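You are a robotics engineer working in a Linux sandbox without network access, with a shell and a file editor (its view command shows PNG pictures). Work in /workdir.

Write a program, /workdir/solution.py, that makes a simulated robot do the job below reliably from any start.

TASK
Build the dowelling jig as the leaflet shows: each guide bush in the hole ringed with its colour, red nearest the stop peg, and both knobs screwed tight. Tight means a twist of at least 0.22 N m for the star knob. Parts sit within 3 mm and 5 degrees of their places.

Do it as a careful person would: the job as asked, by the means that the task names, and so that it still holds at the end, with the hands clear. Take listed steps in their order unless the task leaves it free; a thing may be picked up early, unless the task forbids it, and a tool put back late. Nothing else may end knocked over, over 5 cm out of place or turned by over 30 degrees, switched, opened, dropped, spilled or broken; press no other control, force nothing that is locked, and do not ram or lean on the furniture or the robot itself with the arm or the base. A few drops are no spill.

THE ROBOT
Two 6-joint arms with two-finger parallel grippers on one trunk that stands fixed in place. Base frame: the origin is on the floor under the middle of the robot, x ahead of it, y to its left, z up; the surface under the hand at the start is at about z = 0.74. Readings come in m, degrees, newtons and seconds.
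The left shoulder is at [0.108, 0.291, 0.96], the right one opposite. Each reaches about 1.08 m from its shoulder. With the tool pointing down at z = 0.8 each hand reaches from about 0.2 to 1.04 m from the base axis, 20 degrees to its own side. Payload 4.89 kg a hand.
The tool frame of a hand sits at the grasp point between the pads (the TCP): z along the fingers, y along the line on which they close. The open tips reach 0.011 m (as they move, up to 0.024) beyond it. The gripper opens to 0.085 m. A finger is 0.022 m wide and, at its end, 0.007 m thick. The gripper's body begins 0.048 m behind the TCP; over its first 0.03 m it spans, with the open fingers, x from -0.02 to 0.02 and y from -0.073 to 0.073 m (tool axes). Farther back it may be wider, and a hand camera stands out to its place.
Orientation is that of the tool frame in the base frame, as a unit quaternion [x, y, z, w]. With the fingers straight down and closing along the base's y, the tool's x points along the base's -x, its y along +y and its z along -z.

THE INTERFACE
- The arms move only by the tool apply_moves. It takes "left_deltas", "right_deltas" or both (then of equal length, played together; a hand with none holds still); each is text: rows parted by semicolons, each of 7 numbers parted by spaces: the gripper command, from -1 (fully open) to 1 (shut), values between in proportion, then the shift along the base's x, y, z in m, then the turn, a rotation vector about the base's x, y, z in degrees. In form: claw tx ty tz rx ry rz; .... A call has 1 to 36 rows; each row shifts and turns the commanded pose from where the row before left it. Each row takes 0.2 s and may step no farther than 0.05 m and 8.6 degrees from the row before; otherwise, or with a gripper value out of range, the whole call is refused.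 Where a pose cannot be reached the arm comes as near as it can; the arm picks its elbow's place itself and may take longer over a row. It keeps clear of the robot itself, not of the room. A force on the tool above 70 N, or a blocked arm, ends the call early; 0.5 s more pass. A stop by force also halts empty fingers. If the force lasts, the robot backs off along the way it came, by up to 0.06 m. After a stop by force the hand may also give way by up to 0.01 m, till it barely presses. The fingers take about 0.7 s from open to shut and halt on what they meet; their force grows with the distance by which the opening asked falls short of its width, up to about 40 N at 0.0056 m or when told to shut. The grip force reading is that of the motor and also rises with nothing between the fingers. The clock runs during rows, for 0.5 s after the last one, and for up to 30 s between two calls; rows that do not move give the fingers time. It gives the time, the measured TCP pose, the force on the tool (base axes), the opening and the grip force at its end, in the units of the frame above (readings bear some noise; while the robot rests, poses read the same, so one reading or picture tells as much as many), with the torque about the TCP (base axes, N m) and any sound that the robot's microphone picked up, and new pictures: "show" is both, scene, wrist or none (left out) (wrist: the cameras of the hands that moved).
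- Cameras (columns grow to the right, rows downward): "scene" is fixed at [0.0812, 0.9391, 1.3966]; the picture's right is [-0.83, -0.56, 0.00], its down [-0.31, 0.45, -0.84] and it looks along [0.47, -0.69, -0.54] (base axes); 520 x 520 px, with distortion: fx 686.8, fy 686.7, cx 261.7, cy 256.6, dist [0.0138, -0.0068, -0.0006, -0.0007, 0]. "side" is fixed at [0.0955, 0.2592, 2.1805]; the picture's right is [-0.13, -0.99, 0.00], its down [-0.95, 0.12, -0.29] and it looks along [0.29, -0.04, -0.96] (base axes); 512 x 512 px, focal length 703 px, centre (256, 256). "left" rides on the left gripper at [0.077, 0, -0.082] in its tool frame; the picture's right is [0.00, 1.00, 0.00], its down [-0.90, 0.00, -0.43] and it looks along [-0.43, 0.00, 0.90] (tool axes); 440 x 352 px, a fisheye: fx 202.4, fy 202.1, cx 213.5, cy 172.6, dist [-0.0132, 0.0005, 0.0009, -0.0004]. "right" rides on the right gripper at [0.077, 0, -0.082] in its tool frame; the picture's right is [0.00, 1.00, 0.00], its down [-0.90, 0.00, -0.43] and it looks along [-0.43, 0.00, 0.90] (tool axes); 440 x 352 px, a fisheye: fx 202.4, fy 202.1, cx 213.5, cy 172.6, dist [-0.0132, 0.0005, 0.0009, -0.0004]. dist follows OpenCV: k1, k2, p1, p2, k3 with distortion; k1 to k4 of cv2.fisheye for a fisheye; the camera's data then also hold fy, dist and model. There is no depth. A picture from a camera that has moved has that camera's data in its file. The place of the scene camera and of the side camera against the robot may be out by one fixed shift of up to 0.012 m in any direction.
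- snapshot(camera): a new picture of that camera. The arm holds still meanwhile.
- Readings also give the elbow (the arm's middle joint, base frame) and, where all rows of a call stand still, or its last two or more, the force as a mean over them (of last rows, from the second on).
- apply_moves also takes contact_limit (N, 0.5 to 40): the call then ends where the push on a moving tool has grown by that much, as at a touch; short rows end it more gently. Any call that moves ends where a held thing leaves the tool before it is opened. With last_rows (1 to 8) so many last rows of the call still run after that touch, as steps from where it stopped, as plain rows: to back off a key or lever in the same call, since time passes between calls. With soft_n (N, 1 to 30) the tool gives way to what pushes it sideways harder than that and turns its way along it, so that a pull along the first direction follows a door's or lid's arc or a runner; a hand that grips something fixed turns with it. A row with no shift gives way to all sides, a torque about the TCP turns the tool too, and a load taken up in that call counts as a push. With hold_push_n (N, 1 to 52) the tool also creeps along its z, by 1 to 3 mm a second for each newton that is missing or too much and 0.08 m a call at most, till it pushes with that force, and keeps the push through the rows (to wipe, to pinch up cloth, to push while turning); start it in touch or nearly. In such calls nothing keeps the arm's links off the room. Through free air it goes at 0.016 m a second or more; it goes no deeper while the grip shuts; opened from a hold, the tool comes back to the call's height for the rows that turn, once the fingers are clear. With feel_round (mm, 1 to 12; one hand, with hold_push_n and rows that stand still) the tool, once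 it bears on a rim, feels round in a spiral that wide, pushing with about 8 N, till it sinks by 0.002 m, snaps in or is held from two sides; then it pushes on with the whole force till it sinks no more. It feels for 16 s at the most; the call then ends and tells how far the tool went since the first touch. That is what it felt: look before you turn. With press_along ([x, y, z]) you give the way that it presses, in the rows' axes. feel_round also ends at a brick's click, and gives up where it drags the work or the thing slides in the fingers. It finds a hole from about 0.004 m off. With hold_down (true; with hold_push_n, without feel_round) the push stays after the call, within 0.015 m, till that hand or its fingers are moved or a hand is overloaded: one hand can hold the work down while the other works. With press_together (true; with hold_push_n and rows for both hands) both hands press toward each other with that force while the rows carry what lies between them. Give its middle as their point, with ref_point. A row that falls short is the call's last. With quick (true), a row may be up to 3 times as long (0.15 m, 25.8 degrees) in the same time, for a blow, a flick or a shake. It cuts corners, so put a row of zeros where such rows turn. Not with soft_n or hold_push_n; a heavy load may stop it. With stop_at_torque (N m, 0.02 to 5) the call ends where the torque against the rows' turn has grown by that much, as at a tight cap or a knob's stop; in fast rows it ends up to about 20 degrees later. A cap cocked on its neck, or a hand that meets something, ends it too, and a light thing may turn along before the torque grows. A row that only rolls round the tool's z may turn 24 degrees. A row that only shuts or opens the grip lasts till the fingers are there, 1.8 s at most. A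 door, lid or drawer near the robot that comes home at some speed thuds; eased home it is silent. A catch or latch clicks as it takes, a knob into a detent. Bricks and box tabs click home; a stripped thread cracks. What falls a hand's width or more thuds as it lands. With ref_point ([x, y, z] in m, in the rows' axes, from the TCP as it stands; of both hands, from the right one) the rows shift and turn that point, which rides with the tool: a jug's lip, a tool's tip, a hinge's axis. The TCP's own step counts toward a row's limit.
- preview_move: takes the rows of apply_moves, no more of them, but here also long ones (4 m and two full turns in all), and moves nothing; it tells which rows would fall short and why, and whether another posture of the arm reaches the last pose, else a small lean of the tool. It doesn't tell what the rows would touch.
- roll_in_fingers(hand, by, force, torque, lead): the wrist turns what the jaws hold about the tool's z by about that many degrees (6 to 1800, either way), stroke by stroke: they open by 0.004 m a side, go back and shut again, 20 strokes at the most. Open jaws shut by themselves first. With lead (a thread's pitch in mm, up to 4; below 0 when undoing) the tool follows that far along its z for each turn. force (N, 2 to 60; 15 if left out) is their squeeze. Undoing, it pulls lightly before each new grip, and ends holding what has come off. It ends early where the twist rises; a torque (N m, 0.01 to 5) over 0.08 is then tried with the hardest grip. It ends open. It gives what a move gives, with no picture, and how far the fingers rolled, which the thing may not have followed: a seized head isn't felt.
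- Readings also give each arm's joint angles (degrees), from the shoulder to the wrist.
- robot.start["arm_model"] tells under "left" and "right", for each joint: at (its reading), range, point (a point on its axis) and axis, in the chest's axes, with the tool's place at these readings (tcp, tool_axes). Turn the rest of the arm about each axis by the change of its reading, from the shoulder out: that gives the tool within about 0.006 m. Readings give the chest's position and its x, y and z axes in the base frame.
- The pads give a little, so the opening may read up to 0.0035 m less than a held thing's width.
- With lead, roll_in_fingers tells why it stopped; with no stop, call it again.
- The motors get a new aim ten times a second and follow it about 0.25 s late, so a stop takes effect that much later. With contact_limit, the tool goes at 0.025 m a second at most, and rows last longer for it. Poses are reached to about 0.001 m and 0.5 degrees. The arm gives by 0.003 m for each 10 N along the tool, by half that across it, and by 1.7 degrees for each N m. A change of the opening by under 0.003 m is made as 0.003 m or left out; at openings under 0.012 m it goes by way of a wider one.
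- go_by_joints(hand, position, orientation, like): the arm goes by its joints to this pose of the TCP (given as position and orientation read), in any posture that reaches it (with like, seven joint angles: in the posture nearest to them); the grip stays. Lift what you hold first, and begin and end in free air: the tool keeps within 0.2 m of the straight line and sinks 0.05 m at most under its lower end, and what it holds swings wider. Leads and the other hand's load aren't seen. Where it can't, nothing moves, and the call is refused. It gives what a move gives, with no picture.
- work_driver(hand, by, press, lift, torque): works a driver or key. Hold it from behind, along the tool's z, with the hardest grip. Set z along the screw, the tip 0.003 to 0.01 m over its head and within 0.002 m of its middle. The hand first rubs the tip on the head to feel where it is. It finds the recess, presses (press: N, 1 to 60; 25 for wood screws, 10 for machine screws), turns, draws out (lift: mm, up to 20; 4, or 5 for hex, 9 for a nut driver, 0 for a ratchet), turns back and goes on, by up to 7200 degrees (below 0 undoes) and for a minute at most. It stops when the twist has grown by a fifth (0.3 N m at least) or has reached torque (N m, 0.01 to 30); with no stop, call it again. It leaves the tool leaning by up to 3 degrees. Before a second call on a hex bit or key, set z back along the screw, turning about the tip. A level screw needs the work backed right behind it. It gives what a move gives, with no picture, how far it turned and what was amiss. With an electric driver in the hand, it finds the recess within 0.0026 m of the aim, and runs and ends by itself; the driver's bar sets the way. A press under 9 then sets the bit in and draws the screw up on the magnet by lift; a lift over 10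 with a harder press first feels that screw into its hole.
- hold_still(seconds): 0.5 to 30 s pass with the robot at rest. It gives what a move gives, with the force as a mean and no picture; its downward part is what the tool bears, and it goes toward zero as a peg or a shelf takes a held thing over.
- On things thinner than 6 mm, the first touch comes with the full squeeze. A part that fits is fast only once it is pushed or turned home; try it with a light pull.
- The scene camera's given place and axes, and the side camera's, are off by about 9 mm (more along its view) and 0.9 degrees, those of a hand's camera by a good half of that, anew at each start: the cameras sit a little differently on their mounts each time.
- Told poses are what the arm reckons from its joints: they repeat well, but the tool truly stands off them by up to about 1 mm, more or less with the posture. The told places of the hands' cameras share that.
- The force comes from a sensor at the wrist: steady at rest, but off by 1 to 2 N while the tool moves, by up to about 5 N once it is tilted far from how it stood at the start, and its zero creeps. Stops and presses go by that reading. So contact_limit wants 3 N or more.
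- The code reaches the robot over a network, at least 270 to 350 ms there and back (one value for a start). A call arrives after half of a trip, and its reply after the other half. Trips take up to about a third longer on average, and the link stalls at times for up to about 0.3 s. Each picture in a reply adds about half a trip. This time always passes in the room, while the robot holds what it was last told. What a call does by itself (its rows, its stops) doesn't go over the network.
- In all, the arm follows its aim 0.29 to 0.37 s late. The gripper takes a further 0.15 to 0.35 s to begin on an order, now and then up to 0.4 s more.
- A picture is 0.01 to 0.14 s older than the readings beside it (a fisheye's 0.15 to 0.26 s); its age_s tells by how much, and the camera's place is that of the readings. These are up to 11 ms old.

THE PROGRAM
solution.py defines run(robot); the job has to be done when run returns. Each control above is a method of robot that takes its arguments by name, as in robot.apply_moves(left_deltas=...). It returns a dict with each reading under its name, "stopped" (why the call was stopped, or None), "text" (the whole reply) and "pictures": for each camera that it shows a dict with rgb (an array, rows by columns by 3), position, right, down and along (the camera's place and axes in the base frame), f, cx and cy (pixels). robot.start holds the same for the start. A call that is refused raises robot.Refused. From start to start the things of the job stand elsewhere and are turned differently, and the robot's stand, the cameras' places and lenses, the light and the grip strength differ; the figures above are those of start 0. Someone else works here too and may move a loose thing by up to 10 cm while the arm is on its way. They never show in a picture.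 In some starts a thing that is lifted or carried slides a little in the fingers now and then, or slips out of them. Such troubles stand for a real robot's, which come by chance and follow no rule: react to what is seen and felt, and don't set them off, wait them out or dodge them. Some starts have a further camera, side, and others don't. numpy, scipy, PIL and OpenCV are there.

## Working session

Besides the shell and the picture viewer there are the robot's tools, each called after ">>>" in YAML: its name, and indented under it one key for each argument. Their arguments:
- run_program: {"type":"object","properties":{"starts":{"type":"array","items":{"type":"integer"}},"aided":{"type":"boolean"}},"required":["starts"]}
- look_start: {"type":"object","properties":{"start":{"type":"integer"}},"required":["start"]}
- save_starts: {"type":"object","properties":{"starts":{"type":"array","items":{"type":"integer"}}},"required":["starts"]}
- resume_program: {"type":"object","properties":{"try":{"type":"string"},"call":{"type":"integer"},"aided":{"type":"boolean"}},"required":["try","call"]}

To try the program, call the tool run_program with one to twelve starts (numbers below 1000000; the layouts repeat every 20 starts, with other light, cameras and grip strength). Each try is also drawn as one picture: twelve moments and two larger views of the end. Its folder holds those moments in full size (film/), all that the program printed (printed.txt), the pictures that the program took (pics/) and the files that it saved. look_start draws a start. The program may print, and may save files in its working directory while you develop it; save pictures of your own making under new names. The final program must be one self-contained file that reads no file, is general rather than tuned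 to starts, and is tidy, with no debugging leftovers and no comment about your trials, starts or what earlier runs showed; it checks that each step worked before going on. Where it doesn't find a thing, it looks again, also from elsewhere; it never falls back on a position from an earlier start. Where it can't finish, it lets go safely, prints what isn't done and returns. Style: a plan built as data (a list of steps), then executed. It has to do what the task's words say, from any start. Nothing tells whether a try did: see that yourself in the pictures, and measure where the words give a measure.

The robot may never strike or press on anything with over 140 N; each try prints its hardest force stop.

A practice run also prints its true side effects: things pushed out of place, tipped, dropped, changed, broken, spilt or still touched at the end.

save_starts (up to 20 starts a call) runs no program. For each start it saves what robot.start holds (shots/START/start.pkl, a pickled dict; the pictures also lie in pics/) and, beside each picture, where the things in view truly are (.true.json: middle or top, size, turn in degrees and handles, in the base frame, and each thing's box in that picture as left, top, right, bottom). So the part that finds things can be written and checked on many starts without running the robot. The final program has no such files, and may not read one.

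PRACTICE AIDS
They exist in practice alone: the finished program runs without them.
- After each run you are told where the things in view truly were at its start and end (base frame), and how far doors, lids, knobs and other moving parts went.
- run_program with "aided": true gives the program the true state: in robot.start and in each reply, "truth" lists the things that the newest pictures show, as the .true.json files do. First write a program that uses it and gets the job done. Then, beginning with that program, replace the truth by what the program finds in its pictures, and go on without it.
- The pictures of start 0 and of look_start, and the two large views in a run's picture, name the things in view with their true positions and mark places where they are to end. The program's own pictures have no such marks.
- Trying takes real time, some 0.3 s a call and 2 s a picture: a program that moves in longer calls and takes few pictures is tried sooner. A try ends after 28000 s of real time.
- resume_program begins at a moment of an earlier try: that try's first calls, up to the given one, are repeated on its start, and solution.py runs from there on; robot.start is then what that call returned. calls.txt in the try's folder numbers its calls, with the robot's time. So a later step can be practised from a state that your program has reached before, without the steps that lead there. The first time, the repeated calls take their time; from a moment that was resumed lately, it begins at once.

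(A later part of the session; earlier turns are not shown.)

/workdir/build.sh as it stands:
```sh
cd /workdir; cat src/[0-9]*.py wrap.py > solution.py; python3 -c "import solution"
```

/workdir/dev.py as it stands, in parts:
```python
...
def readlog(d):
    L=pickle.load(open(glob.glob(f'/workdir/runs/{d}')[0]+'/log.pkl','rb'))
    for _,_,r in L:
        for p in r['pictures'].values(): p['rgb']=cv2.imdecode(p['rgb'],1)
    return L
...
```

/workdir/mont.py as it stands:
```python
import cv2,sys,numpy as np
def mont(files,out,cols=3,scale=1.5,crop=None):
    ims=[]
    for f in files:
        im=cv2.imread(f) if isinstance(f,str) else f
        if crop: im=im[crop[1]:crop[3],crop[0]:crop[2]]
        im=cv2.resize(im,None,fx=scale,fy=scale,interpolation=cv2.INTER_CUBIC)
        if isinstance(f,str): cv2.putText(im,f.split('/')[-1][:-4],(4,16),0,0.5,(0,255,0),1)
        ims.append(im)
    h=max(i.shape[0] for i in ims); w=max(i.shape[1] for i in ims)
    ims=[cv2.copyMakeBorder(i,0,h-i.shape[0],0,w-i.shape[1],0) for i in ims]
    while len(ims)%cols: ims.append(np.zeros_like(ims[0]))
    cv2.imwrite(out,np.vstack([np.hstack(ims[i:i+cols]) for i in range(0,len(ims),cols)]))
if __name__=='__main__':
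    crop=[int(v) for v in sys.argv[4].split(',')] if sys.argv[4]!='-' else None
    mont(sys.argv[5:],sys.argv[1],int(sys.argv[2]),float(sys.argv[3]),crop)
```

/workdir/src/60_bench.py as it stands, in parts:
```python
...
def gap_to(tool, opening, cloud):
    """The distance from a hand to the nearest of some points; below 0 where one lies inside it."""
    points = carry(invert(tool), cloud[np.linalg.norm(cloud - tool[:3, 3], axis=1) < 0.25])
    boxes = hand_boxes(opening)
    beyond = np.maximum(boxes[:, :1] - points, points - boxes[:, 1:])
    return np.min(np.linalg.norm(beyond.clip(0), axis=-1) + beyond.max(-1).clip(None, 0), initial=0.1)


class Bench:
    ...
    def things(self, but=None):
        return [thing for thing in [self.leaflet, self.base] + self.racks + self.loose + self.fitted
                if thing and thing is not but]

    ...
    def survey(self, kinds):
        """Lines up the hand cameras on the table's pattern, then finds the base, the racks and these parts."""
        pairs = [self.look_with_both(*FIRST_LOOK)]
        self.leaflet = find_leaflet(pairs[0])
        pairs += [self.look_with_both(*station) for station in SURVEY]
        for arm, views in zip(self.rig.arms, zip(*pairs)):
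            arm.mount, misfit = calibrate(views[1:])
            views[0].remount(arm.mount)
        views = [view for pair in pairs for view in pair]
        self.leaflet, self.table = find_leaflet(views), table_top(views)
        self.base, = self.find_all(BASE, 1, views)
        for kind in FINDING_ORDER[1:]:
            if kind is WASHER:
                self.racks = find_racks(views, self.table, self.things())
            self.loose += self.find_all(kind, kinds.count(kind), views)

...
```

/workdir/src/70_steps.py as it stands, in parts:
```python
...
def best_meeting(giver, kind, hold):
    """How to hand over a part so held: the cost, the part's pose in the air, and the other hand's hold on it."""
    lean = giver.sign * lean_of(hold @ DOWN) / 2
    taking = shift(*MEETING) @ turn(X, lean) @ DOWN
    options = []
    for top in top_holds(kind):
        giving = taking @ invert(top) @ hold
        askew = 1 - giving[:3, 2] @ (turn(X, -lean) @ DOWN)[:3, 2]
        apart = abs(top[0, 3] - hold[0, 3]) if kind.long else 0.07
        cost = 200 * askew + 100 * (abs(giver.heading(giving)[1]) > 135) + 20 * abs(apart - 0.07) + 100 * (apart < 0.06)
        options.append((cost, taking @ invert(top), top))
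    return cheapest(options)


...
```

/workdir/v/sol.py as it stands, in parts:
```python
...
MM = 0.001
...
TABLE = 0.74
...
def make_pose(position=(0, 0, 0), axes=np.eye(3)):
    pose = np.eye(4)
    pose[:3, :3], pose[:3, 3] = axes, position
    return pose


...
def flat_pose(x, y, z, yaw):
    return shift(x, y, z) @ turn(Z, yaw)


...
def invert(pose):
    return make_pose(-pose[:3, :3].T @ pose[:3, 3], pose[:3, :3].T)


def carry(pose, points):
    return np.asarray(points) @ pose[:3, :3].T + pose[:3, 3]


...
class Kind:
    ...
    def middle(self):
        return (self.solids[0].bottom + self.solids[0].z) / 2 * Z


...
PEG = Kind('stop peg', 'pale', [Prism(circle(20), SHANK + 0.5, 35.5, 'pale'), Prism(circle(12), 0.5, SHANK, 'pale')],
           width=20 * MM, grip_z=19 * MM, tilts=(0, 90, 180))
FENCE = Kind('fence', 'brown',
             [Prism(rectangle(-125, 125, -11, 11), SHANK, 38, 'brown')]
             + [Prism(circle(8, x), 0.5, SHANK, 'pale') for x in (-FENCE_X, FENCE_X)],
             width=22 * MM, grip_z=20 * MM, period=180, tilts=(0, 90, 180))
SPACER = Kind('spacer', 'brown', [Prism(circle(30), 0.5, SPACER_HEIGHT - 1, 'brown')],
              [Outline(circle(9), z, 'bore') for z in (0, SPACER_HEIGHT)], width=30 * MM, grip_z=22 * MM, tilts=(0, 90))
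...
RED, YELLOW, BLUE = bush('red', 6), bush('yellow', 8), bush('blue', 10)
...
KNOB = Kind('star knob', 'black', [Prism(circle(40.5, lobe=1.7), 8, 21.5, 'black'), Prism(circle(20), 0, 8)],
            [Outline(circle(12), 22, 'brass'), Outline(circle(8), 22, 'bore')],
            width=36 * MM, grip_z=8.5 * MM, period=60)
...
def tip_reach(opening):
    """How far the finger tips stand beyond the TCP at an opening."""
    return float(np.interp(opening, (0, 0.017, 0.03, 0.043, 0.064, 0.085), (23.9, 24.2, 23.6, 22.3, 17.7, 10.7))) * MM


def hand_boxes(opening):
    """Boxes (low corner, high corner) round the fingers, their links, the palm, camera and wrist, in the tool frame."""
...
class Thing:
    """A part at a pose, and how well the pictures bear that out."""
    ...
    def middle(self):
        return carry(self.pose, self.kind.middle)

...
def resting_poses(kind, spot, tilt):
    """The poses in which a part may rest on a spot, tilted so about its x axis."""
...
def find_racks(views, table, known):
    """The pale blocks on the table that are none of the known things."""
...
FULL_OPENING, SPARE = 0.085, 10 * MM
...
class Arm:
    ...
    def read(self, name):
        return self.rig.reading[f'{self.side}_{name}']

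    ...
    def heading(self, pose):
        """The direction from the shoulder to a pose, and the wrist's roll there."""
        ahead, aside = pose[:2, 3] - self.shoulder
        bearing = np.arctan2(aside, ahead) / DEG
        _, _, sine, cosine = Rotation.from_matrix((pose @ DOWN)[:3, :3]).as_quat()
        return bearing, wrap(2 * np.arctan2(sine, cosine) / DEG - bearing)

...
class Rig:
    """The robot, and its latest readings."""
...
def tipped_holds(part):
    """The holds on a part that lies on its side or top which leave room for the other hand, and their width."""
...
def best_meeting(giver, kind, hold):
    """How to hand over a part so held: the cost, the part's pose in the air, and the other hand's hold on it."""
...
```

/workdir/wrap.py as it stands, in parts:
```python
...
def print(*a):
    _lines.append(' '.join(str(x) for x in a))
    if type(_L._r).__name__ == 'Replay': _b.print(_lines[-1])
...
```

View /workdir/v/m.png

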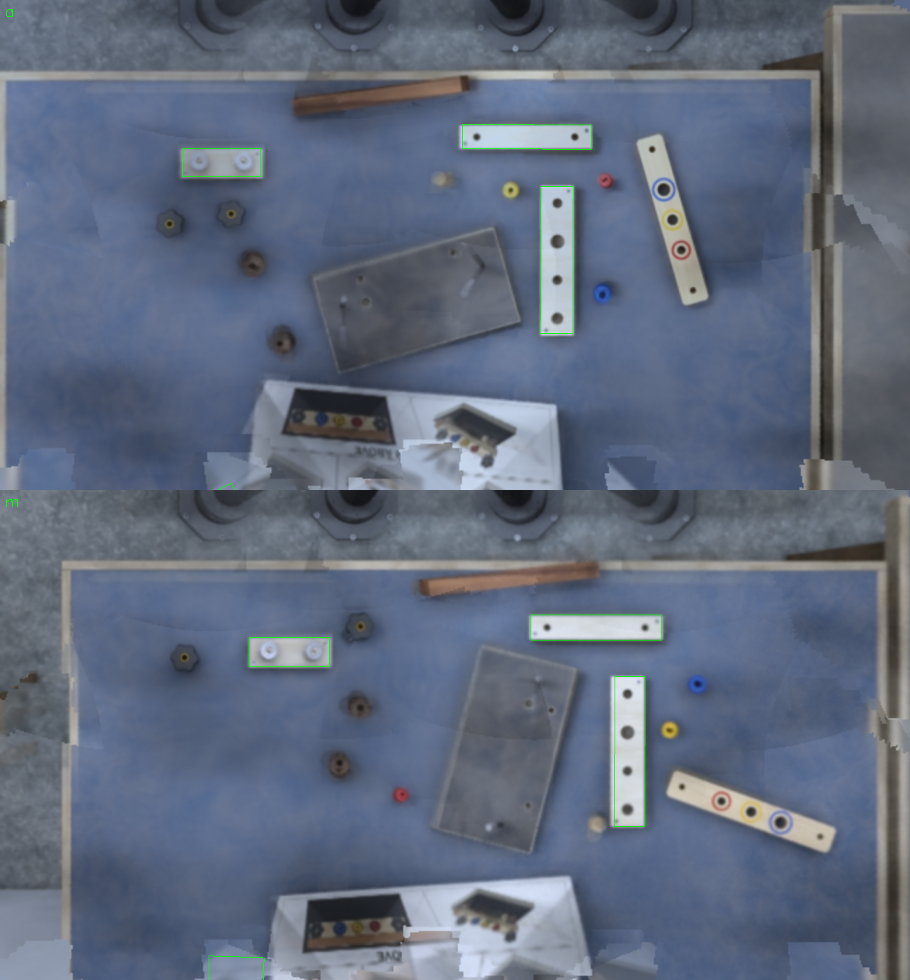

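```bash
cd /workdir; python3 - <<'E'
def sub(f,a,b,n=1):
    s=open(f).read(); assert s.count(a)>=1,(f,a); open(f,'w').write(s.replace(a,b) if n==0 else s.replace(a,b,n))
sub('src/60_bench.py','''                self.racks = find_racks(views, self.table, self.things())
''','''                blocks = find_racks(views, self.table, self.things())
                self.racks = [block for block in blocks if block.middle[0] < self.leaflet.pose[0, 3] + 0.05]
''')
E
bash build.sh; cat > t11.py <<'E'
from dev import *
class R: pass
rig=Rig(type('r',(),{'start':{}}))
for kind,tilt in((FENCE,90),(PEG,90),(RED,90),(SPACER,90),(PEG,180),(KNOB,180),(FENCE,180)):
    part=Thing(kind,resting_poses(kind,flat_pose(0.5,0,TABLE,0),tilt)[0])
    holds,w=tipped_holds(part)
    for arm in rig.arms:
        o=[]
        for h in holds[:4]:
            c,pose,top=best_meeting(arm,kind,h)
            g=pose@h; t=pose@top
            B=hand_boxes(w); cl=np.concatenate([np.stack(np.meshgrid(*[np.linspace(a,b,9) for a,b in zip(lo,hi)]),-1).reshape(-1,3) for lo,hi in B])
            o.append(f'c{c:.1f} roll{arm.heading(g)[1]:.0f} gap{gap_to(t,kind.width+SPARE,carry(g,cl))/MM:.0f} tip{(carry(part.pose@h,tip_reach(w)*Z)[2]-TABLE)/MM:.0f}')
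        print(kind.name,tilt,arm.side,round(w/MM),o)
E
python3 t11.py
```

```text
fence 90 left 24 ['c100.3 roll40 gap14 tip2', 'c200.3 roll-140 gap14 tip2', 'c0.0 roll31 gap17 tip2', 'c100.0 roll-149 gap17 tip2']
fence 90 right 24 ['c100.0 roll149 gap17 tip2', 'c0.0 roll-31 gap17 tip2', 'c200.3 roll140 gap14 tip2', 'c100.3 roll-40 gap14 tip2']
stop peg 90 left 12 ['c0.0 roll-56 gap7 tip2', 'c-0.0 roll124 gap7 tip2']
stop peg 90 right 12 ['c0.0 roll56 gap7 tip2', 'c-0.0 roll-124 gap7 tip2']
red bush 90 left 12 ['c0.0 roll-56 gap4 tip2', 'c-0.0 roll124 gap4 tip2']
red bush 90 right 12 ['c0.0 roll56 gap4 tip2', 'c-0.0 roll-124 gap4 tip2']
spacer 90 left 30 ['c0.0 roll-56 gap2 tip2', 'c-0.0 roll124 gap2 tip2']
spacer 90 right 30 ['c0.0 roll56 gap2 tip2', 'c-0.0 roll-124 gap2 tip2']
stop peg 180 left 12 ['c-0.0 roll-133 gap7 tip23', 'c-0.0 roll-103 gap7 tip23', 'c-0.0 roll-73 gap7 tip23', 'c-0.0 roll-118 gap7 tip23']
stop peg 180 right 12 ['c-0.0 roll88 gap7 tip23', 'c-0.0 roll118 gap7 tip23', 'c0.0 roll-62 gap7 tip23', 'c-0.0 roll-107 gap7 tip23']
star knob 180 left 20 ['c0.0 roll-57 gap13 tip15', 'c0.0 roll-27 gap6 tip15', 'c0.0 roll3 gap4 tip15', 'c0.0 roll33 gap6 tip15']
star knob 180 right 20 ['c0.0 roll-123 gap13 tip15', 'c0.0 roll-93 gap6 tip15', 'c0.0 roll-63 gap4 tip15', 'c0.0 roll-33 gap6 tip15']
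fence 180 left 22 ['c100.0 roll-151 gap48 tip12', 'c0.0 roll29 gap48 tip12', 'c0.0 roll29 gap48 tip12', 'c100.0 roll-151 gap48 tip12']
fence 180 right 22 ['c100.0 roll151 gap48 tip12', 'c0.0 roll-29 gap48 tip12', 'c0.0 roll-29 gap48 tip12', 'c100.0 roll151 gap48 tip12']
```

```bash
cd /workdir; python3 - <<'E'
def sub(f,a,b,n=1):
    s=open(f).read(); assert s.count(a)>=1,(f,a); open(f,'w').write(s.replace(a,b) if n==0 else s.replace(a,b,n))
sub('src/70_steps.py','''        cost = 200 * askew + 100 * (abs(giver.heading(giving)[1]) > 135) + 20 * abs(apart - 0.07) + 100 * (apart < 0.06)
''','''        roll = abs(giver.heading(giving)[1])
        cost = 200 * askew + (roll / 180) ** 2 + 20 * abs(apart - 0.07) + 100 * (roll > 135 or apart < 0.06)
''')
E
bash build.sh
```

```text
(no output)
```

>>> run_program:
  starts: [60,65,68,77,78,63]
  aided: true

```text
start 60: the program ran to its end; ended at 333 s after 87 calls; force stops 0; side effects: none; picture: runs/011_start60/film.png
truly, at the start (base frame, m): black jig base middle [0.581, 0.124, 0.787], turned 71.0 degrees; stop peg middle [0.474, 0.481, 0.758], turned -26.0 degrees; cherry fence middle [0.4, 0.228, 0.751], turned 100.0 degrees; red guide bush middle [0.748, 0.067, 0.753], turned -166.0 degrees; yellow guide bush middle [0.5, 0.379, 0.753], turned 116.0 degrees; blue guide bush middle [0.559, 0.43, 0.753], turned -159.0 degrees; maple guide bar middle [0.656, 0.492, 0.749], turned 74.0 degrees; walnut spacer middle [0.585, -0.206, 0.757], turned 157.0 degrees; wide washer middle [0.47, -0.123, 0.763], turned -90.0 degrees; walnut spacer middle [0.364, -0.015, 0.757], turned 139.0 degrees; wide washer middle [0.47, -0.187, 0.763], turned -90.0 degrees; star knob middle [0.708, -0.199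, 0.751], turned -127.0 degrees; star knob middle [0.679, -0.078, 0.751], turned 61.0 degrees; dowelling jig leaflet middle [0.885, 0.161, 0.873], turned -86.0 degrees
truly, at the end (base frame, m): black jig base middle [0.581, 0.124, 0.787], turned 71.0 degrees; stop peg middle [0.542, 0.061, 0.768], turned -150.0 degrees; cherry fence middle [0.465, 0.18, 0.751], turned 75.0 degrees; red guide bush middle [0.748, 0.067, 0.753], turned -166.0 degrees; yellow guide bush middle [0.5, 0.379, 0.753], turned 116.0 degrees; blue guide bush middle [0.559, 0.43, 0.753], turned -159.0 degrees; maple guide bar middle [0.656, 0.492, 0.749], turned 74.0 degrees; walnut spacer middle [0.585, -0.206, 0.757], turned 157.0 degrees; wide washer middle [0.47, -0.123, 0.763], turned -90.0 degrees; walnut spacer middle [0.364, -0.015, 0.757], turned 139.0 degrees; wide washer middle [0.47, -0.187, 0.763], turned -90.0 degrees; star knob middle [0.708, -0.199, 0.751], turned -127.0 degrees; star knob middle [0.679, -0.078, 0.751], turned 61.0 degrees
Trouble: the fence does not go home. | Trouble: the fence does not go home. | Trouble: the fence does not go home. | Trouble: the fence does not go home. | Trouble: the fence does not go home. | Trouble: the fence does not go home. | Stopped, as the fence could not be fitted. | Not done: fence, first spacer, second spacer, guide bar, red bush, yellow bush, blue bush, first washer, second washer, first knob, second knob

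start 65: the program ran to its end; ended at 312 s after 85 calls; force stops 0; side effects: none; picture: runs/011_start65/film.png
truly, at the start (base frame, m): black jig base middle [0.671, -0.058, 0.787], turned -96.0 degrees; stop peg middle [0.534, 0.073, 0.75], turned -39.0 degrees; cherry fence middle [0.485, 0.08, 0.765], turned -90.0 degrees; red guide bush middle [0.552, -0.059, 0.753], turned 155.0 degrees; yellow guide bush middle [0.545, -0.173, 0.753], turned 148.0 degrees; blue guide bush middle [0.554, 0.01, 0.753], turned 173.0 degrees; maple guide bar middle [0.648, 0.303, 0.749], turned 136.0 degrees; walnut spacer middle [0.464, -0.373, 0.757], turned 101.0 degrees; wide washer middle [0.52, -0.323, 0.763], turned -90.0 degrees; walnut spacer middle [0.468, -0.195, 0.757], turned -140.0 degrees; wide washer middle [0.52, -0.387, 0.763], turned -90.0 degrees; star knob middle [0.707, -0.238, 0.751], turned 172.0 degrees; star knob middle [0.579, -0.254, 0.751], turned 109.0 degrees
truly, at the end (base frame, m): black jig base middle [0.669, -0.057, 0.787], turned -99.0 degrees; stop peg middle [0.696, 0.012, 0.768], turned 20.0 degrees; cherry fence middle [0.529, 0.086, 0.751], turned 86.0 degrees; red guide bush middle [0.552, -0.059, 0.753], turned 155.0 degrees; yellow guide bush middle [0.545, -0.173, 0.753], turned 148.0 degrees; blue guide bush middle [0.566, 0.011, 0.753], turned 162.0 degrees; maple guide bar middle [0.648, 0.303, 0.749], turned 136.0 degrees; walnut spacer middle [0.464, -0.373, 0.757], turned 101.0 degrees; wide washer middle [0.52, -0.323, 0.763], turned -90.0 degrees; walnut spacer middle [0.468, -0.195, 0.757], turned -140.0 degrees; wide washer middle [0.52, -0.387, 0.763], turned -90.0 degrees; star knob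 middle [0.707, -0.238, 0.751], turned 172.0 degrees; star knob middle [0.579, -0.254, 0.751], turned 109.0 degrees
Trouble: the fence does not go home. | Trouble: the fence does not go home. | Trouble: the fence does not go home. | Trouble: the fence does not go home. | Trouble: the fence does not go home. | Trouble: the fence does not go home. | Stopped, as the fence could not be fitted. | Not done: fence, first spacer, second spacer, guide bar, red bush, yellow bush, blue bush, first washer, second washer, first knob, second knob

start 68: the program ran to its end; ended at 494 s after 145 calls; force stops 0; side effects: none; picture: runs/011_start68/film.png
truly, at the start (base frame, m): black jig base middle [0.609, 0.102, 0.787], turned -14.0 degrees; stop peg middle [0.715, 0.229, 0.758], turned 178.0 degrees; cherry fence middle [0.365, 0.105, 0.759], turned -84.0 degrees; red guide bush middle [0.675, -0.048, 0.753], turned 52.0 degrees; yellow guide bush middle [0.581, 0.335, 0.753], turned 145.0 degrees; blue guide bush middle [0.517, 0.374, 0.753], turned 48.0 degrees; maple guide bar middle [0.698, 0.452, 0.749], turned 70.0 degrees; walnut spacer middle [0.549, -0.107, 0.757], turned -32.0 degrees; wide washer middle [0.47, -0.173, 0.763], turned -90.0 degrees; walnut spacer middle [0.634, -0.135, 0.757], turned 93.0 degrees; wide washer middle [0.47, -0.237, 0.763], turned -90.0 degrees; star knob middle [0.434, -0.106, 0.751], turned -23.0 degrees; star knob middle [0.48, -0.356, 0.751], turned -94.0 degrees; dowelling jig leaflet middle [0.906, -0.008, 0.873], turned -86.0 degrees
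truly, at the end (base frame, m): black jig base middle [0.609, 0.099, 0.787], turned -13.0 degrees; stop peg middle [0.542, 0.13, 0.768], turned -117.0 degrees; cherry fence middle [0.62, 0.148, 0.771], turned -12.0 degrees; red guide bush middle [0.57, 0.128, 0.814], turned 54.0 degrees; yellow guide bush middle [0.614, 0.118, 0.814], turned 43.0 degrees; blue guide bush middle [0.658, 0.108, 0.814], turned 21.0 degrees; maple guide bar middle [0.614, 0.118, 0.807], turned -13.0 degrees; walnut spacer middle [0.511, 0.141, 0.781], turned 34.0 degrees; wide washer middle [0.511, 0.141, 0.818], turned -132.0 degrees; walnut spacer middle [0.717, 0.096, 0.781], turned 151.0 degrees; wide washer middle [0.716, 0.095, 0.817], turned -88.0 degrees; star knob middle [0.434, -0.106, 0.751], turned -23.0 degrees; star knob middle [0.48, -0.356, 0.751], turned -94.0 degrees; dowelling jig leaflet middle [0.906, -0.008, 0.873], turned -86.0 degrees
Trouble: the jig is not to be seen. | h, to_do[0])
    ~~~~~~~~~^^^^^^^^^^^^^^^^^
  File "solution.py", line 1422, in carry_out
    fetch(bench, step)
    ~~~~~^^^^^^^^^^^^^
  File "solution.py", line 1205, in fetch
    part = min(parts, key=lambda thing: np.linalg.norm(thing.middle - seat))
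ValueError: min() iterable argument is empty

start 77: the program ran to its end; ended at 297 s after 77 calls; force stops 0; side effects: none; picture: runs/011_start77/film.png
truly, at the start (base frame, m): black jig base middle [0.667, -0.026, 0.787], turned 105.0 degrees; stop peg middle [0.496, 0.014, 0.758], turned 50.0 degrees; cherry fence middle [0.373, -0.077, 0.759], turned 97.0 degrees; red guide bush middle [0.499, 0.244, 0.753], turned -69.0 degrees; yellow guide bush middle [0.511, 0.109, 0.753], turned 34.0 degrees; blue guide bush middle [0.658, 0.239, 0.753], turned 48.0 degrees; maple guide bar middle [0.554, 0.34, 0.749], turned -164.0 degrees; walnut spacer middle [0.728, -0.217, 0.757], turned 175.0 degrees; wide washer middle [0.47, -0.273, 0.763], turned -90.0 degrees; walnut spacer middle [0.615, -0.259, 0.757], turned -144.0 degrees; wide washer middle [0.47, -0.337, 0.763], turned -90.0 degrees; star knob middle [0.558, -0.379, 0.751], turned 53.0 degrees; star knob middle [0.544, -0.291, 0.751], turned -76.0 degrees; dowelling jig leaflet middle [0.9, -0.043, 0.873], turned -95.0 degrees
truly, at the end (base frame, m): black jig base middle [0.669, -0.028, 0.787], turned 106.0 degrees; stop peg middle [0.672, -0.101, 0.768], turned 20.0 degrees; cherry fence middle [0.539, -0.065, 0.759], turned 90.0 degrees; red guide bush middle [0.499, 0.244, 0.753], turned -69.0 degrees; yellow guide bush middle [0.511, 0.109, 0.753], turned 34.0 degrees; blue guide bush middle [0.658, 0.239, 0.753], turned 48.0 degrees; maple guide bar middle [0.554, 0.34, 0.749], turned -164.0 degrees; walnut spacer middle [0.728, -0.217, 0.757], turned 175.0 degrees; wide washer middle [0.47, -0.273, 0.763], turned -90.0 degrees; walnut spacer middle [0.615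, -0.259, 0.757], turned -144.0 degrees; wide washer middle [0.47, -0.337, 0.763], turned -90.0 degrees; star knob middle [0.558, -0.379, 0.751], turned 53.0 degrees; star knob middle [0.544, -0.291, 0.751], turned -76.0 degrees
Trouble: the fence does not go home. | Trouble: the fence does not go home. | Trouble: the fence does not go home. | Trouble: the fence does not go home. | Trouble: the fence does not go home. | Trouble: the fence does not go home. | Stopped, as the fence could not be fitted. | Not done: fence, first spacer, second spacer, guide bar, red bush, yellow bush, blue bush, first washer, second washer, first knob, second knob

start 78: the program ran to its end; ended at 710 s after 196 calls; force stops 0; side effects: none; picture: runs/011_start78/film.png
truly, at the start (base frame, m): black jig base middle [0.523, 0.033, 0.787], turned -80.0 degrees; stop peg middle [0.308, -0.064, 0.758], turned -69.0 degrees; cherry fence middle [0.333, 0.232, 0.759], turned -86.0 degrees; red guide bush middle [0.352, 0.069, 0.753], turned -45.0 degrees; yellow guide bush middle [0.423, 0.243, 0.753], turned -6.0 degrees; blue guide bush middle [0.693, 0.182, 0.753], turned -112.0 degrees; maple guide bar middle [0.595, 0.451, 0.749], turned 0.0 degrees; walnut spacer middle [0.367, 0.014, 0.757], turned 53.0 degrees; wide washer middle [0.42, -0.173, 0.763], turned -90.0 degrees; walnut spacer middle [0.361, -0.199, 0.757], turned 114.0 degrees; wide washer middle [0.42, -0.237, 0.763], turned -90.0 degrees; star knob middle [0.677, -0.051, 0.751], turned -145.0 degrees; star knob middle [0.527, -0.372, 0.751], turned -25.0 degrees; dowelling jig leaflet middle [0.853, 0.008, 0.873], turned -96.0 degrees
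truly, at the end (base frame, m): black jig base middle [0.523, 0.031, 0.787], turned -81.0 degrees; stop peg middle [0.528, 0.105, 0.768], turned -47.0 degrees; cherry fence middle [0.573, 0.039, 0.771], turned -81.0 degrees; red guide bush middle [0.536, 0.078, 0.814], turned -36.0 degrees; yellow guide bush middle [0.543, 0.034, 0.814], turned -78.0 degrees; blue guide bush middle [0.549, -0.01, 0.814], turned -179.0 degrees; maple guide bar middle [0.543, 0.034, 0.807], turned -81.0 degrees; walnut spacer middle [0.527, 0.138, 0.781], turned 119.0 degrees; wide washer middle [0.527, 0.138, 0.818], turned -66.0 degrees; walnut spacer middle [0.559, -0.07, 0.781], turned 114.0 degrees; wide washer middle [0.559, -0.069, 0.817], turned -37.0 degrees; star knob middle [0.658, 0.019, 0.751], turned -91.0 degrees; star knob middle [0.527, -0.372, 0.751], turned -25.0 degrees
Trouble: the guide bar slipped out of the fingers. | Trouble: the yellow bush is not where it was. | Trouble: the yellow bush does not go home. | Trouble: the jig is not where it was. | Trouble: the jig is not to be seen. | Trouble: the jig is not to be seen. | Trouble: the jig is not where it was. | Trouble: the jig is not to be seen. | Trouble: the jig is not to be seen. | Stopped, as the first knob could not be fitted. | Not done: first knob, second knob

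start 63: the program ran to its end; ended at 86 s after 14 calls; force stops 1, the hardest at 70 N; side effects: none; picture: runs/011_start63/film.png
truly, at the start (base frame, m): black jig base middle [0.495, -0.04, 0.787], turned -90.0 degrees; stop peg middle [0.279, 0.273, 0.758], turned 81.0 degrees; cherry fence middle [0.335, 0.13, 0.765], turned -90.0 degrees; red guide bush middle [0.427, 0.136, 0.753], turned 156.0 degrees; yellow guide bush middle [0.645, -0.106, 0.753], turned -112.0 degrees; blue guide bush middle [0.387, -0.12, 0.753], turned -22.0 degrees; maple guide bar middle [0.628, 0.324, 0.749], turned -87.0 degrees; walnut spacer middle [0.461, -0.379, 0.757], turned 48.0 degrees; wide washer middle [0.37, -0.273, 0.763], turned -90.0 degrees; walnut spacer middle [0.581, -0.263, 0.757], turned 125.0 degrees; wide washer middle [0.37, -0.337, 0.763], turned -90.0 degrees; star knob middle [0.468, -0.282, 0.751], turned -12.0 degrees; star knob middle [0.299, -0.317, 0.751], turned 108.0 degrees; dowelling jig leaflet middle [0.793, -0.061, 0.873], turned -91.0 degrees
truly, at the end (base frame, m): black jig base middle [0.495, -0.04, 0.787], turned -90.0 degrees; stop peg middle [0.279, 0.273, 0.758], turned 81.0 degrees; cherry fence middle [0.335, 0.13, 0.765], turned -90.0 degrees; red guide bush middle [0.427, 0.136, 0.753], turned 156.0 degrees; yellow guide bush middle [0.645, -0.106, 0.753], turned -112.0 degrees; blue guide bush middle [0.387, -0.12, 0.753], turned -22.0 degrees; maple guide bar middle [0.628, 0.324, 0.749], turned -87.0 degrees; walnut spacer middle [0.461, -0.379, 0.757], turned 48.0 degrees; wide washer middle [0.37, -0.273, 0.763], turned -90.0 degrees; walnut spacer middle [0.581, -0.263, 0.757], turned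 125.0 degrees; wide washer middle [0.37, -0.337, 0.763], turned -90.0 degrees; star knob middle [0.468, -0.282, 0.751], turned -12.0 degrees; star knob middle [0.299, -0.317, 0.751], turned 108.0 degrees
Stopped, as a move was stopped: stopped in row 21 (left hand): the force on the tool passed its limit at 70 N (the readings are from after the stop); the commanded pose is now the measured one. | Not done: stop peg, fence, first spacer, second spacer, guide bar, red bush, yellow bush, blue bush, first washer, second washer, first knob, second knob
```

```bash
cd /workdir; cat runs/011_start63/out.txt | cut -c1-200; python3 - <<'E'
from dev import *
L=readlog('011_start63')
for i,(n,k,r) in enumerate(L):
    print(i,round(r['t']),np.array(r['left_position']),np.array(r['right_position']),r['stopped'] if i else '',np.array(r['left_force']),np.array(r['left_joint angles']) if i>=10 else '')
E
grep -A22 '^FENCE' runs/011_start77/out.txt | cut -c1-190
```

```text
base [(0.53, array([495.14, -40.71, 751.5 ]), 0)]
guide bar [(0.77, array([627.95, 323.78, 749.  ]), 0)]
fence [(0.86, array([335.78, 129.19, 771.05]), 0)]
red bush [(0.81, array([427.3 , 135.12, 760.  ]), 0)]
yellow bush [(0.95, array([ 644.68, -105.57,  760.  ]), 0)]
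blue bush [(0.86, array([ 386.47, -120.5 ,  760.  ]), 0)]
washer [(0.63, array([ 369.85, -336.66,  763.5 ]), 0), (0.62, array([ 369.62, -272.97,  763.5 ]), 0)]
spacer [(0.74, array([ 580.64, -262.67,  756.75]), 0), (0.59, array([ 460.78, -379.33,  756.75]), 0)]
star knob [(0.6, array([ 298.82, -316.97,  754.75]), 0), (0.6, array([ 467.58, -282.18,  754.75]), 0)]
stop peg [(0.67, array([278.87, 272.21, 765.  ]), 0), (0.57, array([874.76, 547.35, 750.  ]), 90)]
Stopped, as a move was stopped: stopped in row 21 (left hand): the force on the tool passed its limit at 70 N (the readings are from after the stop); the commanded pose is now the measured one.
Not done: stop peg, fence, first spacer, second spacer, guide bar, red bush, yellow bush, blue bush, first washer, second washer, first knob, second knob
0 0 [0.68 0.19 1.  ] [ 0.61 -0.25  1.06]  [0. 0. 0.] 
1 2 [0.5  0.17 1.04] [ 0.5  -0.17  1.04] None [-0.1 -0.9 -0.5] 
2 6 [0.42 0.16 0.95] [ 0.42 -0.16  0.95] None [-0.1 -0.5 -0.1] 
3 9 [0.42 0.42 0.95] [ 0.42 -0.42  0.95] None [ 0.4 -0.8  0.2] 
4 14 [0.55 0.32 0.88] [ 0.55 -0.32  0.88] None [-0.6 -0.3  0.3] 
5 18 [0.6  0.32 0.88] [ 0.6  -0.32  0.88] None [-0.2 -0.1  0. ] 
6 23 [0.55 0.32 0.88] [ 0.55 -0.32  0.88] None [ 0.  -0.6  0.3] 
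7 27 [0.6  0.14 0.95] [ 0.6  -0.14  0.95] None [-0.1  0.2  0.1] 
8 30 [0.72 0.14 0.95] [ 0.72 -0.14  0.95] None [ 0.3 -0.4  0.4] 
9 33 [0.8  0.42 0.95] [ 0.8  -0.42  0.95] None [-0.3 -0.6  0. ] 
10 67 [0.8  0.42 0.95] [ 0.4  -0.48  1.  ] None [-0.3 -0.4  0.1] [-10.4  36.3   0.   70.  106.3  90.  -10.5]
11 72 [0.29 0.26 0.88] [ 0.4  -0.48  1.  ] None [-0.5 -0.1 -0.4] [  6.8 -23.6   0.  149.  125.3  89.8 -43.1]
12 77 [0.29 0.29 0.88] [ 0.4  -0.48  1.  ] None [ 0.4 -0.4  0.2] [ -0.1 -27.3   0.  150.6 123.   90.4  50.1]
13 82 [0.89 0.53 0.94] [ 0.4  -0.48  1.  ] stopped in row 21 (left hand): the force on the tool passed its limit at 70 N (the readings are from after the stop); the commanded pose is now the measured one [-0.4 -1.   1.2] [-16.8  52.1   0.   44.3  95.8  90.4 -66.3]
14 86 [0.4  0.48 1.  ] [ 0.4  -0.48  1.  ] None [ 0.2 -0.7  0.4] [-33.1 -21.7   0.  128.7 107.1  89.6 -33. ]
FENCE 31 162.5
  hold cost 0.17 right
  seen 0.90 [-0.33 -0.74] 0
  seen 0.91 [-0.21  0.18] 0
  at [-0.14 -0.25  0.47] None
  grip 0.0221 44.3
  load 0.76 [-0.61  1.16  0.54] [0.   1.42 0.02] 0.0221
  jig 0.62 [-0.81  1.52] 0.06
  load 0.74 [-0.43 -0.01 -0.2 ] [ 0.01  0.66 -0.06] 0.0221
  jig 0.57 [-0.03 -0.02] -0.02
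  lowered [0.2  0.29 4.93] [ 0.1  -0.71  0.02] [0.3, 0.1, 2.4] 0.05 0.0221 ['stopped in row 8 (right hand): the force on the tool changed by as much as ']
  pushed [0.26 0.04 4.81] [-0.06 -0.69  0.02] [-3.3, -1.7, 12.5] 0.01 0.0221 []
  pushed [0.31 0.01 4.85] [-0.15 -0.76  0.11] [-5.5, -5.4, 29.6] 0.03 0.0221 []
Trouble: the fence does not go home.
  load 0.78 [-0.29  0.42  0.38] [ 0.   -0.61 -0.06] 0.0221
  jig 0.68 [-0.06  0.04] 0.01
  load 0.77 [-0.13 -0.22 -0.18] [0.   0.89 0.11] 0.0221
  jig 0.61 [ 0.03 -0.17] -0.02
  lowered [ 0.26  0.12 14.21] [-0.12 -0.16  0.07] [0.3, -0.6, -0.2] 0.01 0.0221 ['stopped in row 4 (right hand): the force on the tool changed by as much as ']
  lowered [0.64 0.11 4.33] [-0.07 -0.41  0.07] [-0.6, -0.5, 1.8] 0.02 0.0221 ['stopped in row 7 (right hand): the force on the tool changed by as much as ']
  pushed [ 0.54 -0.04  4.28] [-0.14 -0.32  0.07] [-3.6, -2.8, 11.7] 0.01 0.0221 []
  pushed [ 0.6  -0.11  4.31] [-0.23 -0.39  0.06] [-6.0, -5.8, 28.9] 0.01 0.0221 []
Trouble: the fence does not go home.
```

View /workdir/runs/011_start63/film.png

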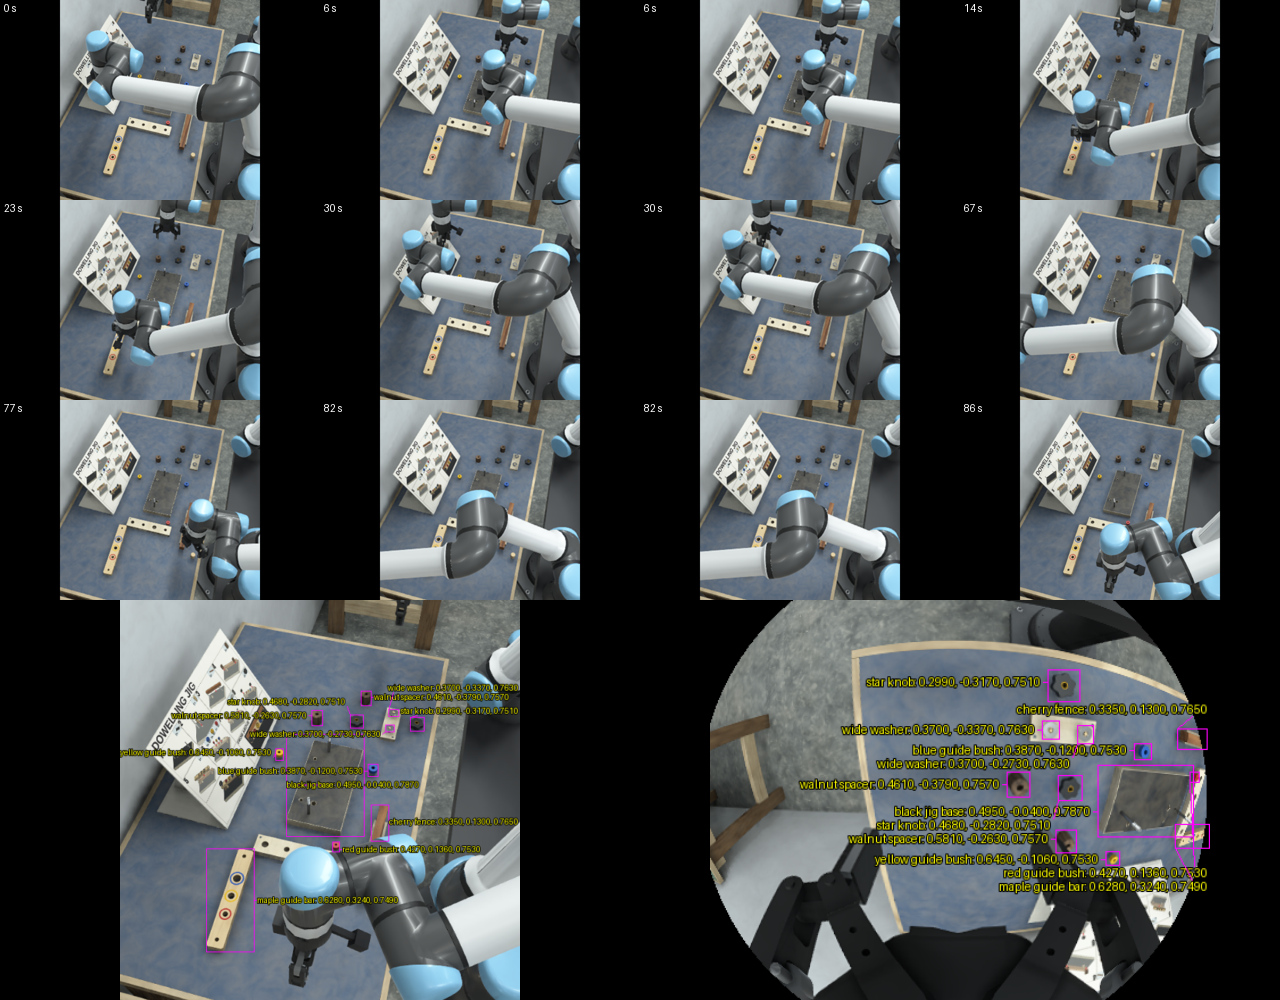

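```bash
cd /workdir; python3 - <<'E'
from dev import *
L=readlog('011_start77')
print([t for t in L[37][2].get('truth',[]) if 'fence' in t['name']])
for i,(n,k,r) in enumerate(L):
    if 31<=i<=50 and r['pictures']:
        h=list(r['pictures'])[0]
        tool=make_pose(r[h+'_position'],Rotation.from_quat(r[h+'_orientation']).as_matrix())
        for t in r['truth']:
            if 'fence' in t['name']: print(i,h,np.array(r[h+'_position'])/MM,carry(invert(tool),t['centre'])/MM,t['tilt'],t['yaw'],t['foot_top_z'])
E
for s in 60 65 68 78; do echo == $s; grep -A20 '^FENCE' runs/011_start$s/out.txt | grep -v -E 'seen|jig|^  at' | cut -c1-130 | head -14; done
```

```text
[{'name': 'cherry fence', 'centre': [0.667, -0.027, 0.911], 'size': [0.25, 0.022, 0.039], 'yaw': 105.0, 'tilt': 3, 'foot_top_z': [0.884, 0.937]}]
32 right [ 376.1 -100.6  857.2] [-24.5    0.17  98.03] 0 97.0 [0.74, 0.779]
33 right [ 376.2 -101.6  807.1] [-24.53  -0.07  48.24] 0 97.0 [0.74, 0.779]
37 right [673.3 -51.1 939.4] [-24.84  -0.15  28.46] 3 105.0 [0.884, 0.937]
38 right [626.4 -62.8 822.8] [-23.87  -0.16  28.47] 2 105.0 [0.771, 0.818]
43 right [674.1 -50.1 926.5] [-24.23   0.38  28.29] 1 105.0 [0.877, 0.92]
44 right [627.  -63.7 823.1] [-24.76   0.12  28.91] 1 105.0 [0.774, 0.817]
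50 right [674.3 -50.6 926.4] [-24.54   0.51  28.4 ] 0 105.0 [0.879, 0.92]
== 60
FENCE 35 167.2
  hold cost 0.73 right
  grip 0.026 40.0
  load 0.42 [-0.02  2.47 -0.78] [-0.01 -1.72  0.52] 0.026
  meet [-0.73  0.71  0.19] [-0.1   0.06 -0.11] None [10.4, 20.2, 0.0, 114.7, 145.1, 46.2, 14.6] [14.2, 15.2, 0.0, 122.8, 151.0, 46
  grip 0.0221 39.9
  load 0.87 [0.   0.12 0.78] [ 0.02 -1.57 -0.3 ] 0.0221
  load 0.92 [ 0.22  0.03 -0.06] [-0.01 -0.26 -0.08] 0.0221
  lowered [-0.1  -0.56  2.86] [-0.17  0.39  0.44] [0.1, 0.0, 1.4] 0.03 0.0221 ['stopped in row 8 (left hand): the force on the too
  pushed [-0.   -0.53  2.86] [-0.17  0.39  0.44] [-2.2, 1.1, 10.8] -0.01 0.0221 []
  pushed [-0.07 -0.66  2.76] [-0.17  0.39  0.44] [-6.6, 2.8, 28.3] 0.01 0.0221 []
Trouble: the fence does not go home.
  load 0.85 [-0.54  0.04 -0.07] [-0.02 -0.47  0.24] 0.0221
  load 0.82 [ 0.35 -0.22  0.11] [ 0.01 -0.45 -0.08] 0.0221
== 65
FENCE 39 175.2
  hold cost 0.19 left
  grip 0.0221 36.5
  load 0.94 [ 0.25 -0.41 -0.35] [ 0.   -0.42 -0.23] 0.0221
  load 0.89 [-1.13  0.41 -1.61] [0.01 0.55 0.11] 0.0221
  lowered [-0.08 -0.18 13.07] [ 0.02 -0.29  0.2 ] [0.3, -0.2, -0.3] -0.02 0.0221 ['stopped in row 5 (left hand): the force on the 
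  lowered [ 0.14 -0.25  2.57] [ 0.02 -0.29  0.2 ] [0.6, -0.2, 1.3] 0.0 0.0221 ['stopped in row 6 (left hand): the force on the too
  pushed [ 0.21 -0.28  2.44] [ 0.1  -0.37  0.2 ] [-2.2, 1.3, 11.1] 0.03 0.0221 []
  pushed [ 0.01 -0.52  2.41] [-0.07 -0.22  0.2 ] [-7.0, 4.4, 28.0] 0.1 0.0221 []
Trouble: the fence does not go home.
  load 0.90 [ 1.13 -0.46  0.83] [-0.01 -0.82  0.22] 0.0221
  load 0.86 [-0.12  0.71 -0.34] [ 0.01  0.05 -0.28] 0.0221
  lowered [ 0.08 -0.73  1.97] [-0.38  0.36  0.19] [0.2, -0.1, 1.0] 0.0 0.0221 ['stopped in row 8 (left hand): the force on the too
  pushed [-0.06 -0.75  1.9 ] [-0.31  0.45  0.1 ] [-2.7, 1.8, 12.7] -0.06 0.0221 []
== 68
FENCE 23 103.0
  hold cost 0.16 left
  grip 0.022 32.6
  load 0.50 [-0.4   0.53 -0.31] [-0.02  0.93 -0.01] 0.022
  load 0.71 [-0.07  0.31 -0.19] [-0.    0.25  0.08] 0.022
  lowered [0.74 0.01 9.36] [-0.01 -0.39  0.02] [-0.2, 0.3, -0.8] 0.0 0.022 ['stopped in row 6 (left hand): the force on the tool c
  pushed [-0.03 -0.18 -2.24] [-0.01 -0.39  0.02] [-3.0, 2.1, 12.6] 0.02 0.022 []
  placed 0.50 [ 0.28 -0.25  0.  ]
FIRST SPACER 35 137.7
  hold cost 0.00 right
  grip 0.0293 32.7
  load 0.50 [0.67 0.6  0.03] [0.01 0.01 0.01] 0.0293
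== 78
FENCE 29 129.5
  hold cost 0.20 left
  grip 0.0221 33.3
  load 0.90 [ 0.27 -0.15 -0.24] [-0.01  0.13  0.13] 0.0221
  load 0.70 [-1.36  0.4  -0.82] [-0.    2.09  0.28] 0.0221
  lowered [-0.03 -0.95 15.31] [-0.06 -0.    0.12] [0.3, 0.8, -1.0] -0.04 0.0221 ['stopped in row 4 (left hand): the force on the t
  lowered [-0.42 -0.88 14.61] [-0.06 -0.    0.12] [0.4, 1.3, -1.3] -0.06 0.0221 ['stopped in row 3 (left hand): the force on the t
  felt [-0.64 -0.24  0.81] [ 0.17  0.22 -1.52] [-4.0, 3.6, 8.5] -0.37 0.0221 ['the left tool went since the first touch: [0.0004, 
  lowered [-0.94 -0.26  0.81] [ 0.18  0.22 -1.36] [-1.1, 0.2, 0.9] -0.1 0.0221 ['stopped in row 2 (left hand): the force on the to
  pushed [-1.   -0.24  0.75] [ 0.1   0.31 -1.52] [-3.1, 1.0, 9.5] -0.15 0.0221 []
  placed 0.50 [-0.01  0.06  0.01]
FIRST SPACER 45 189.0
  hold cost 0.00 left
```

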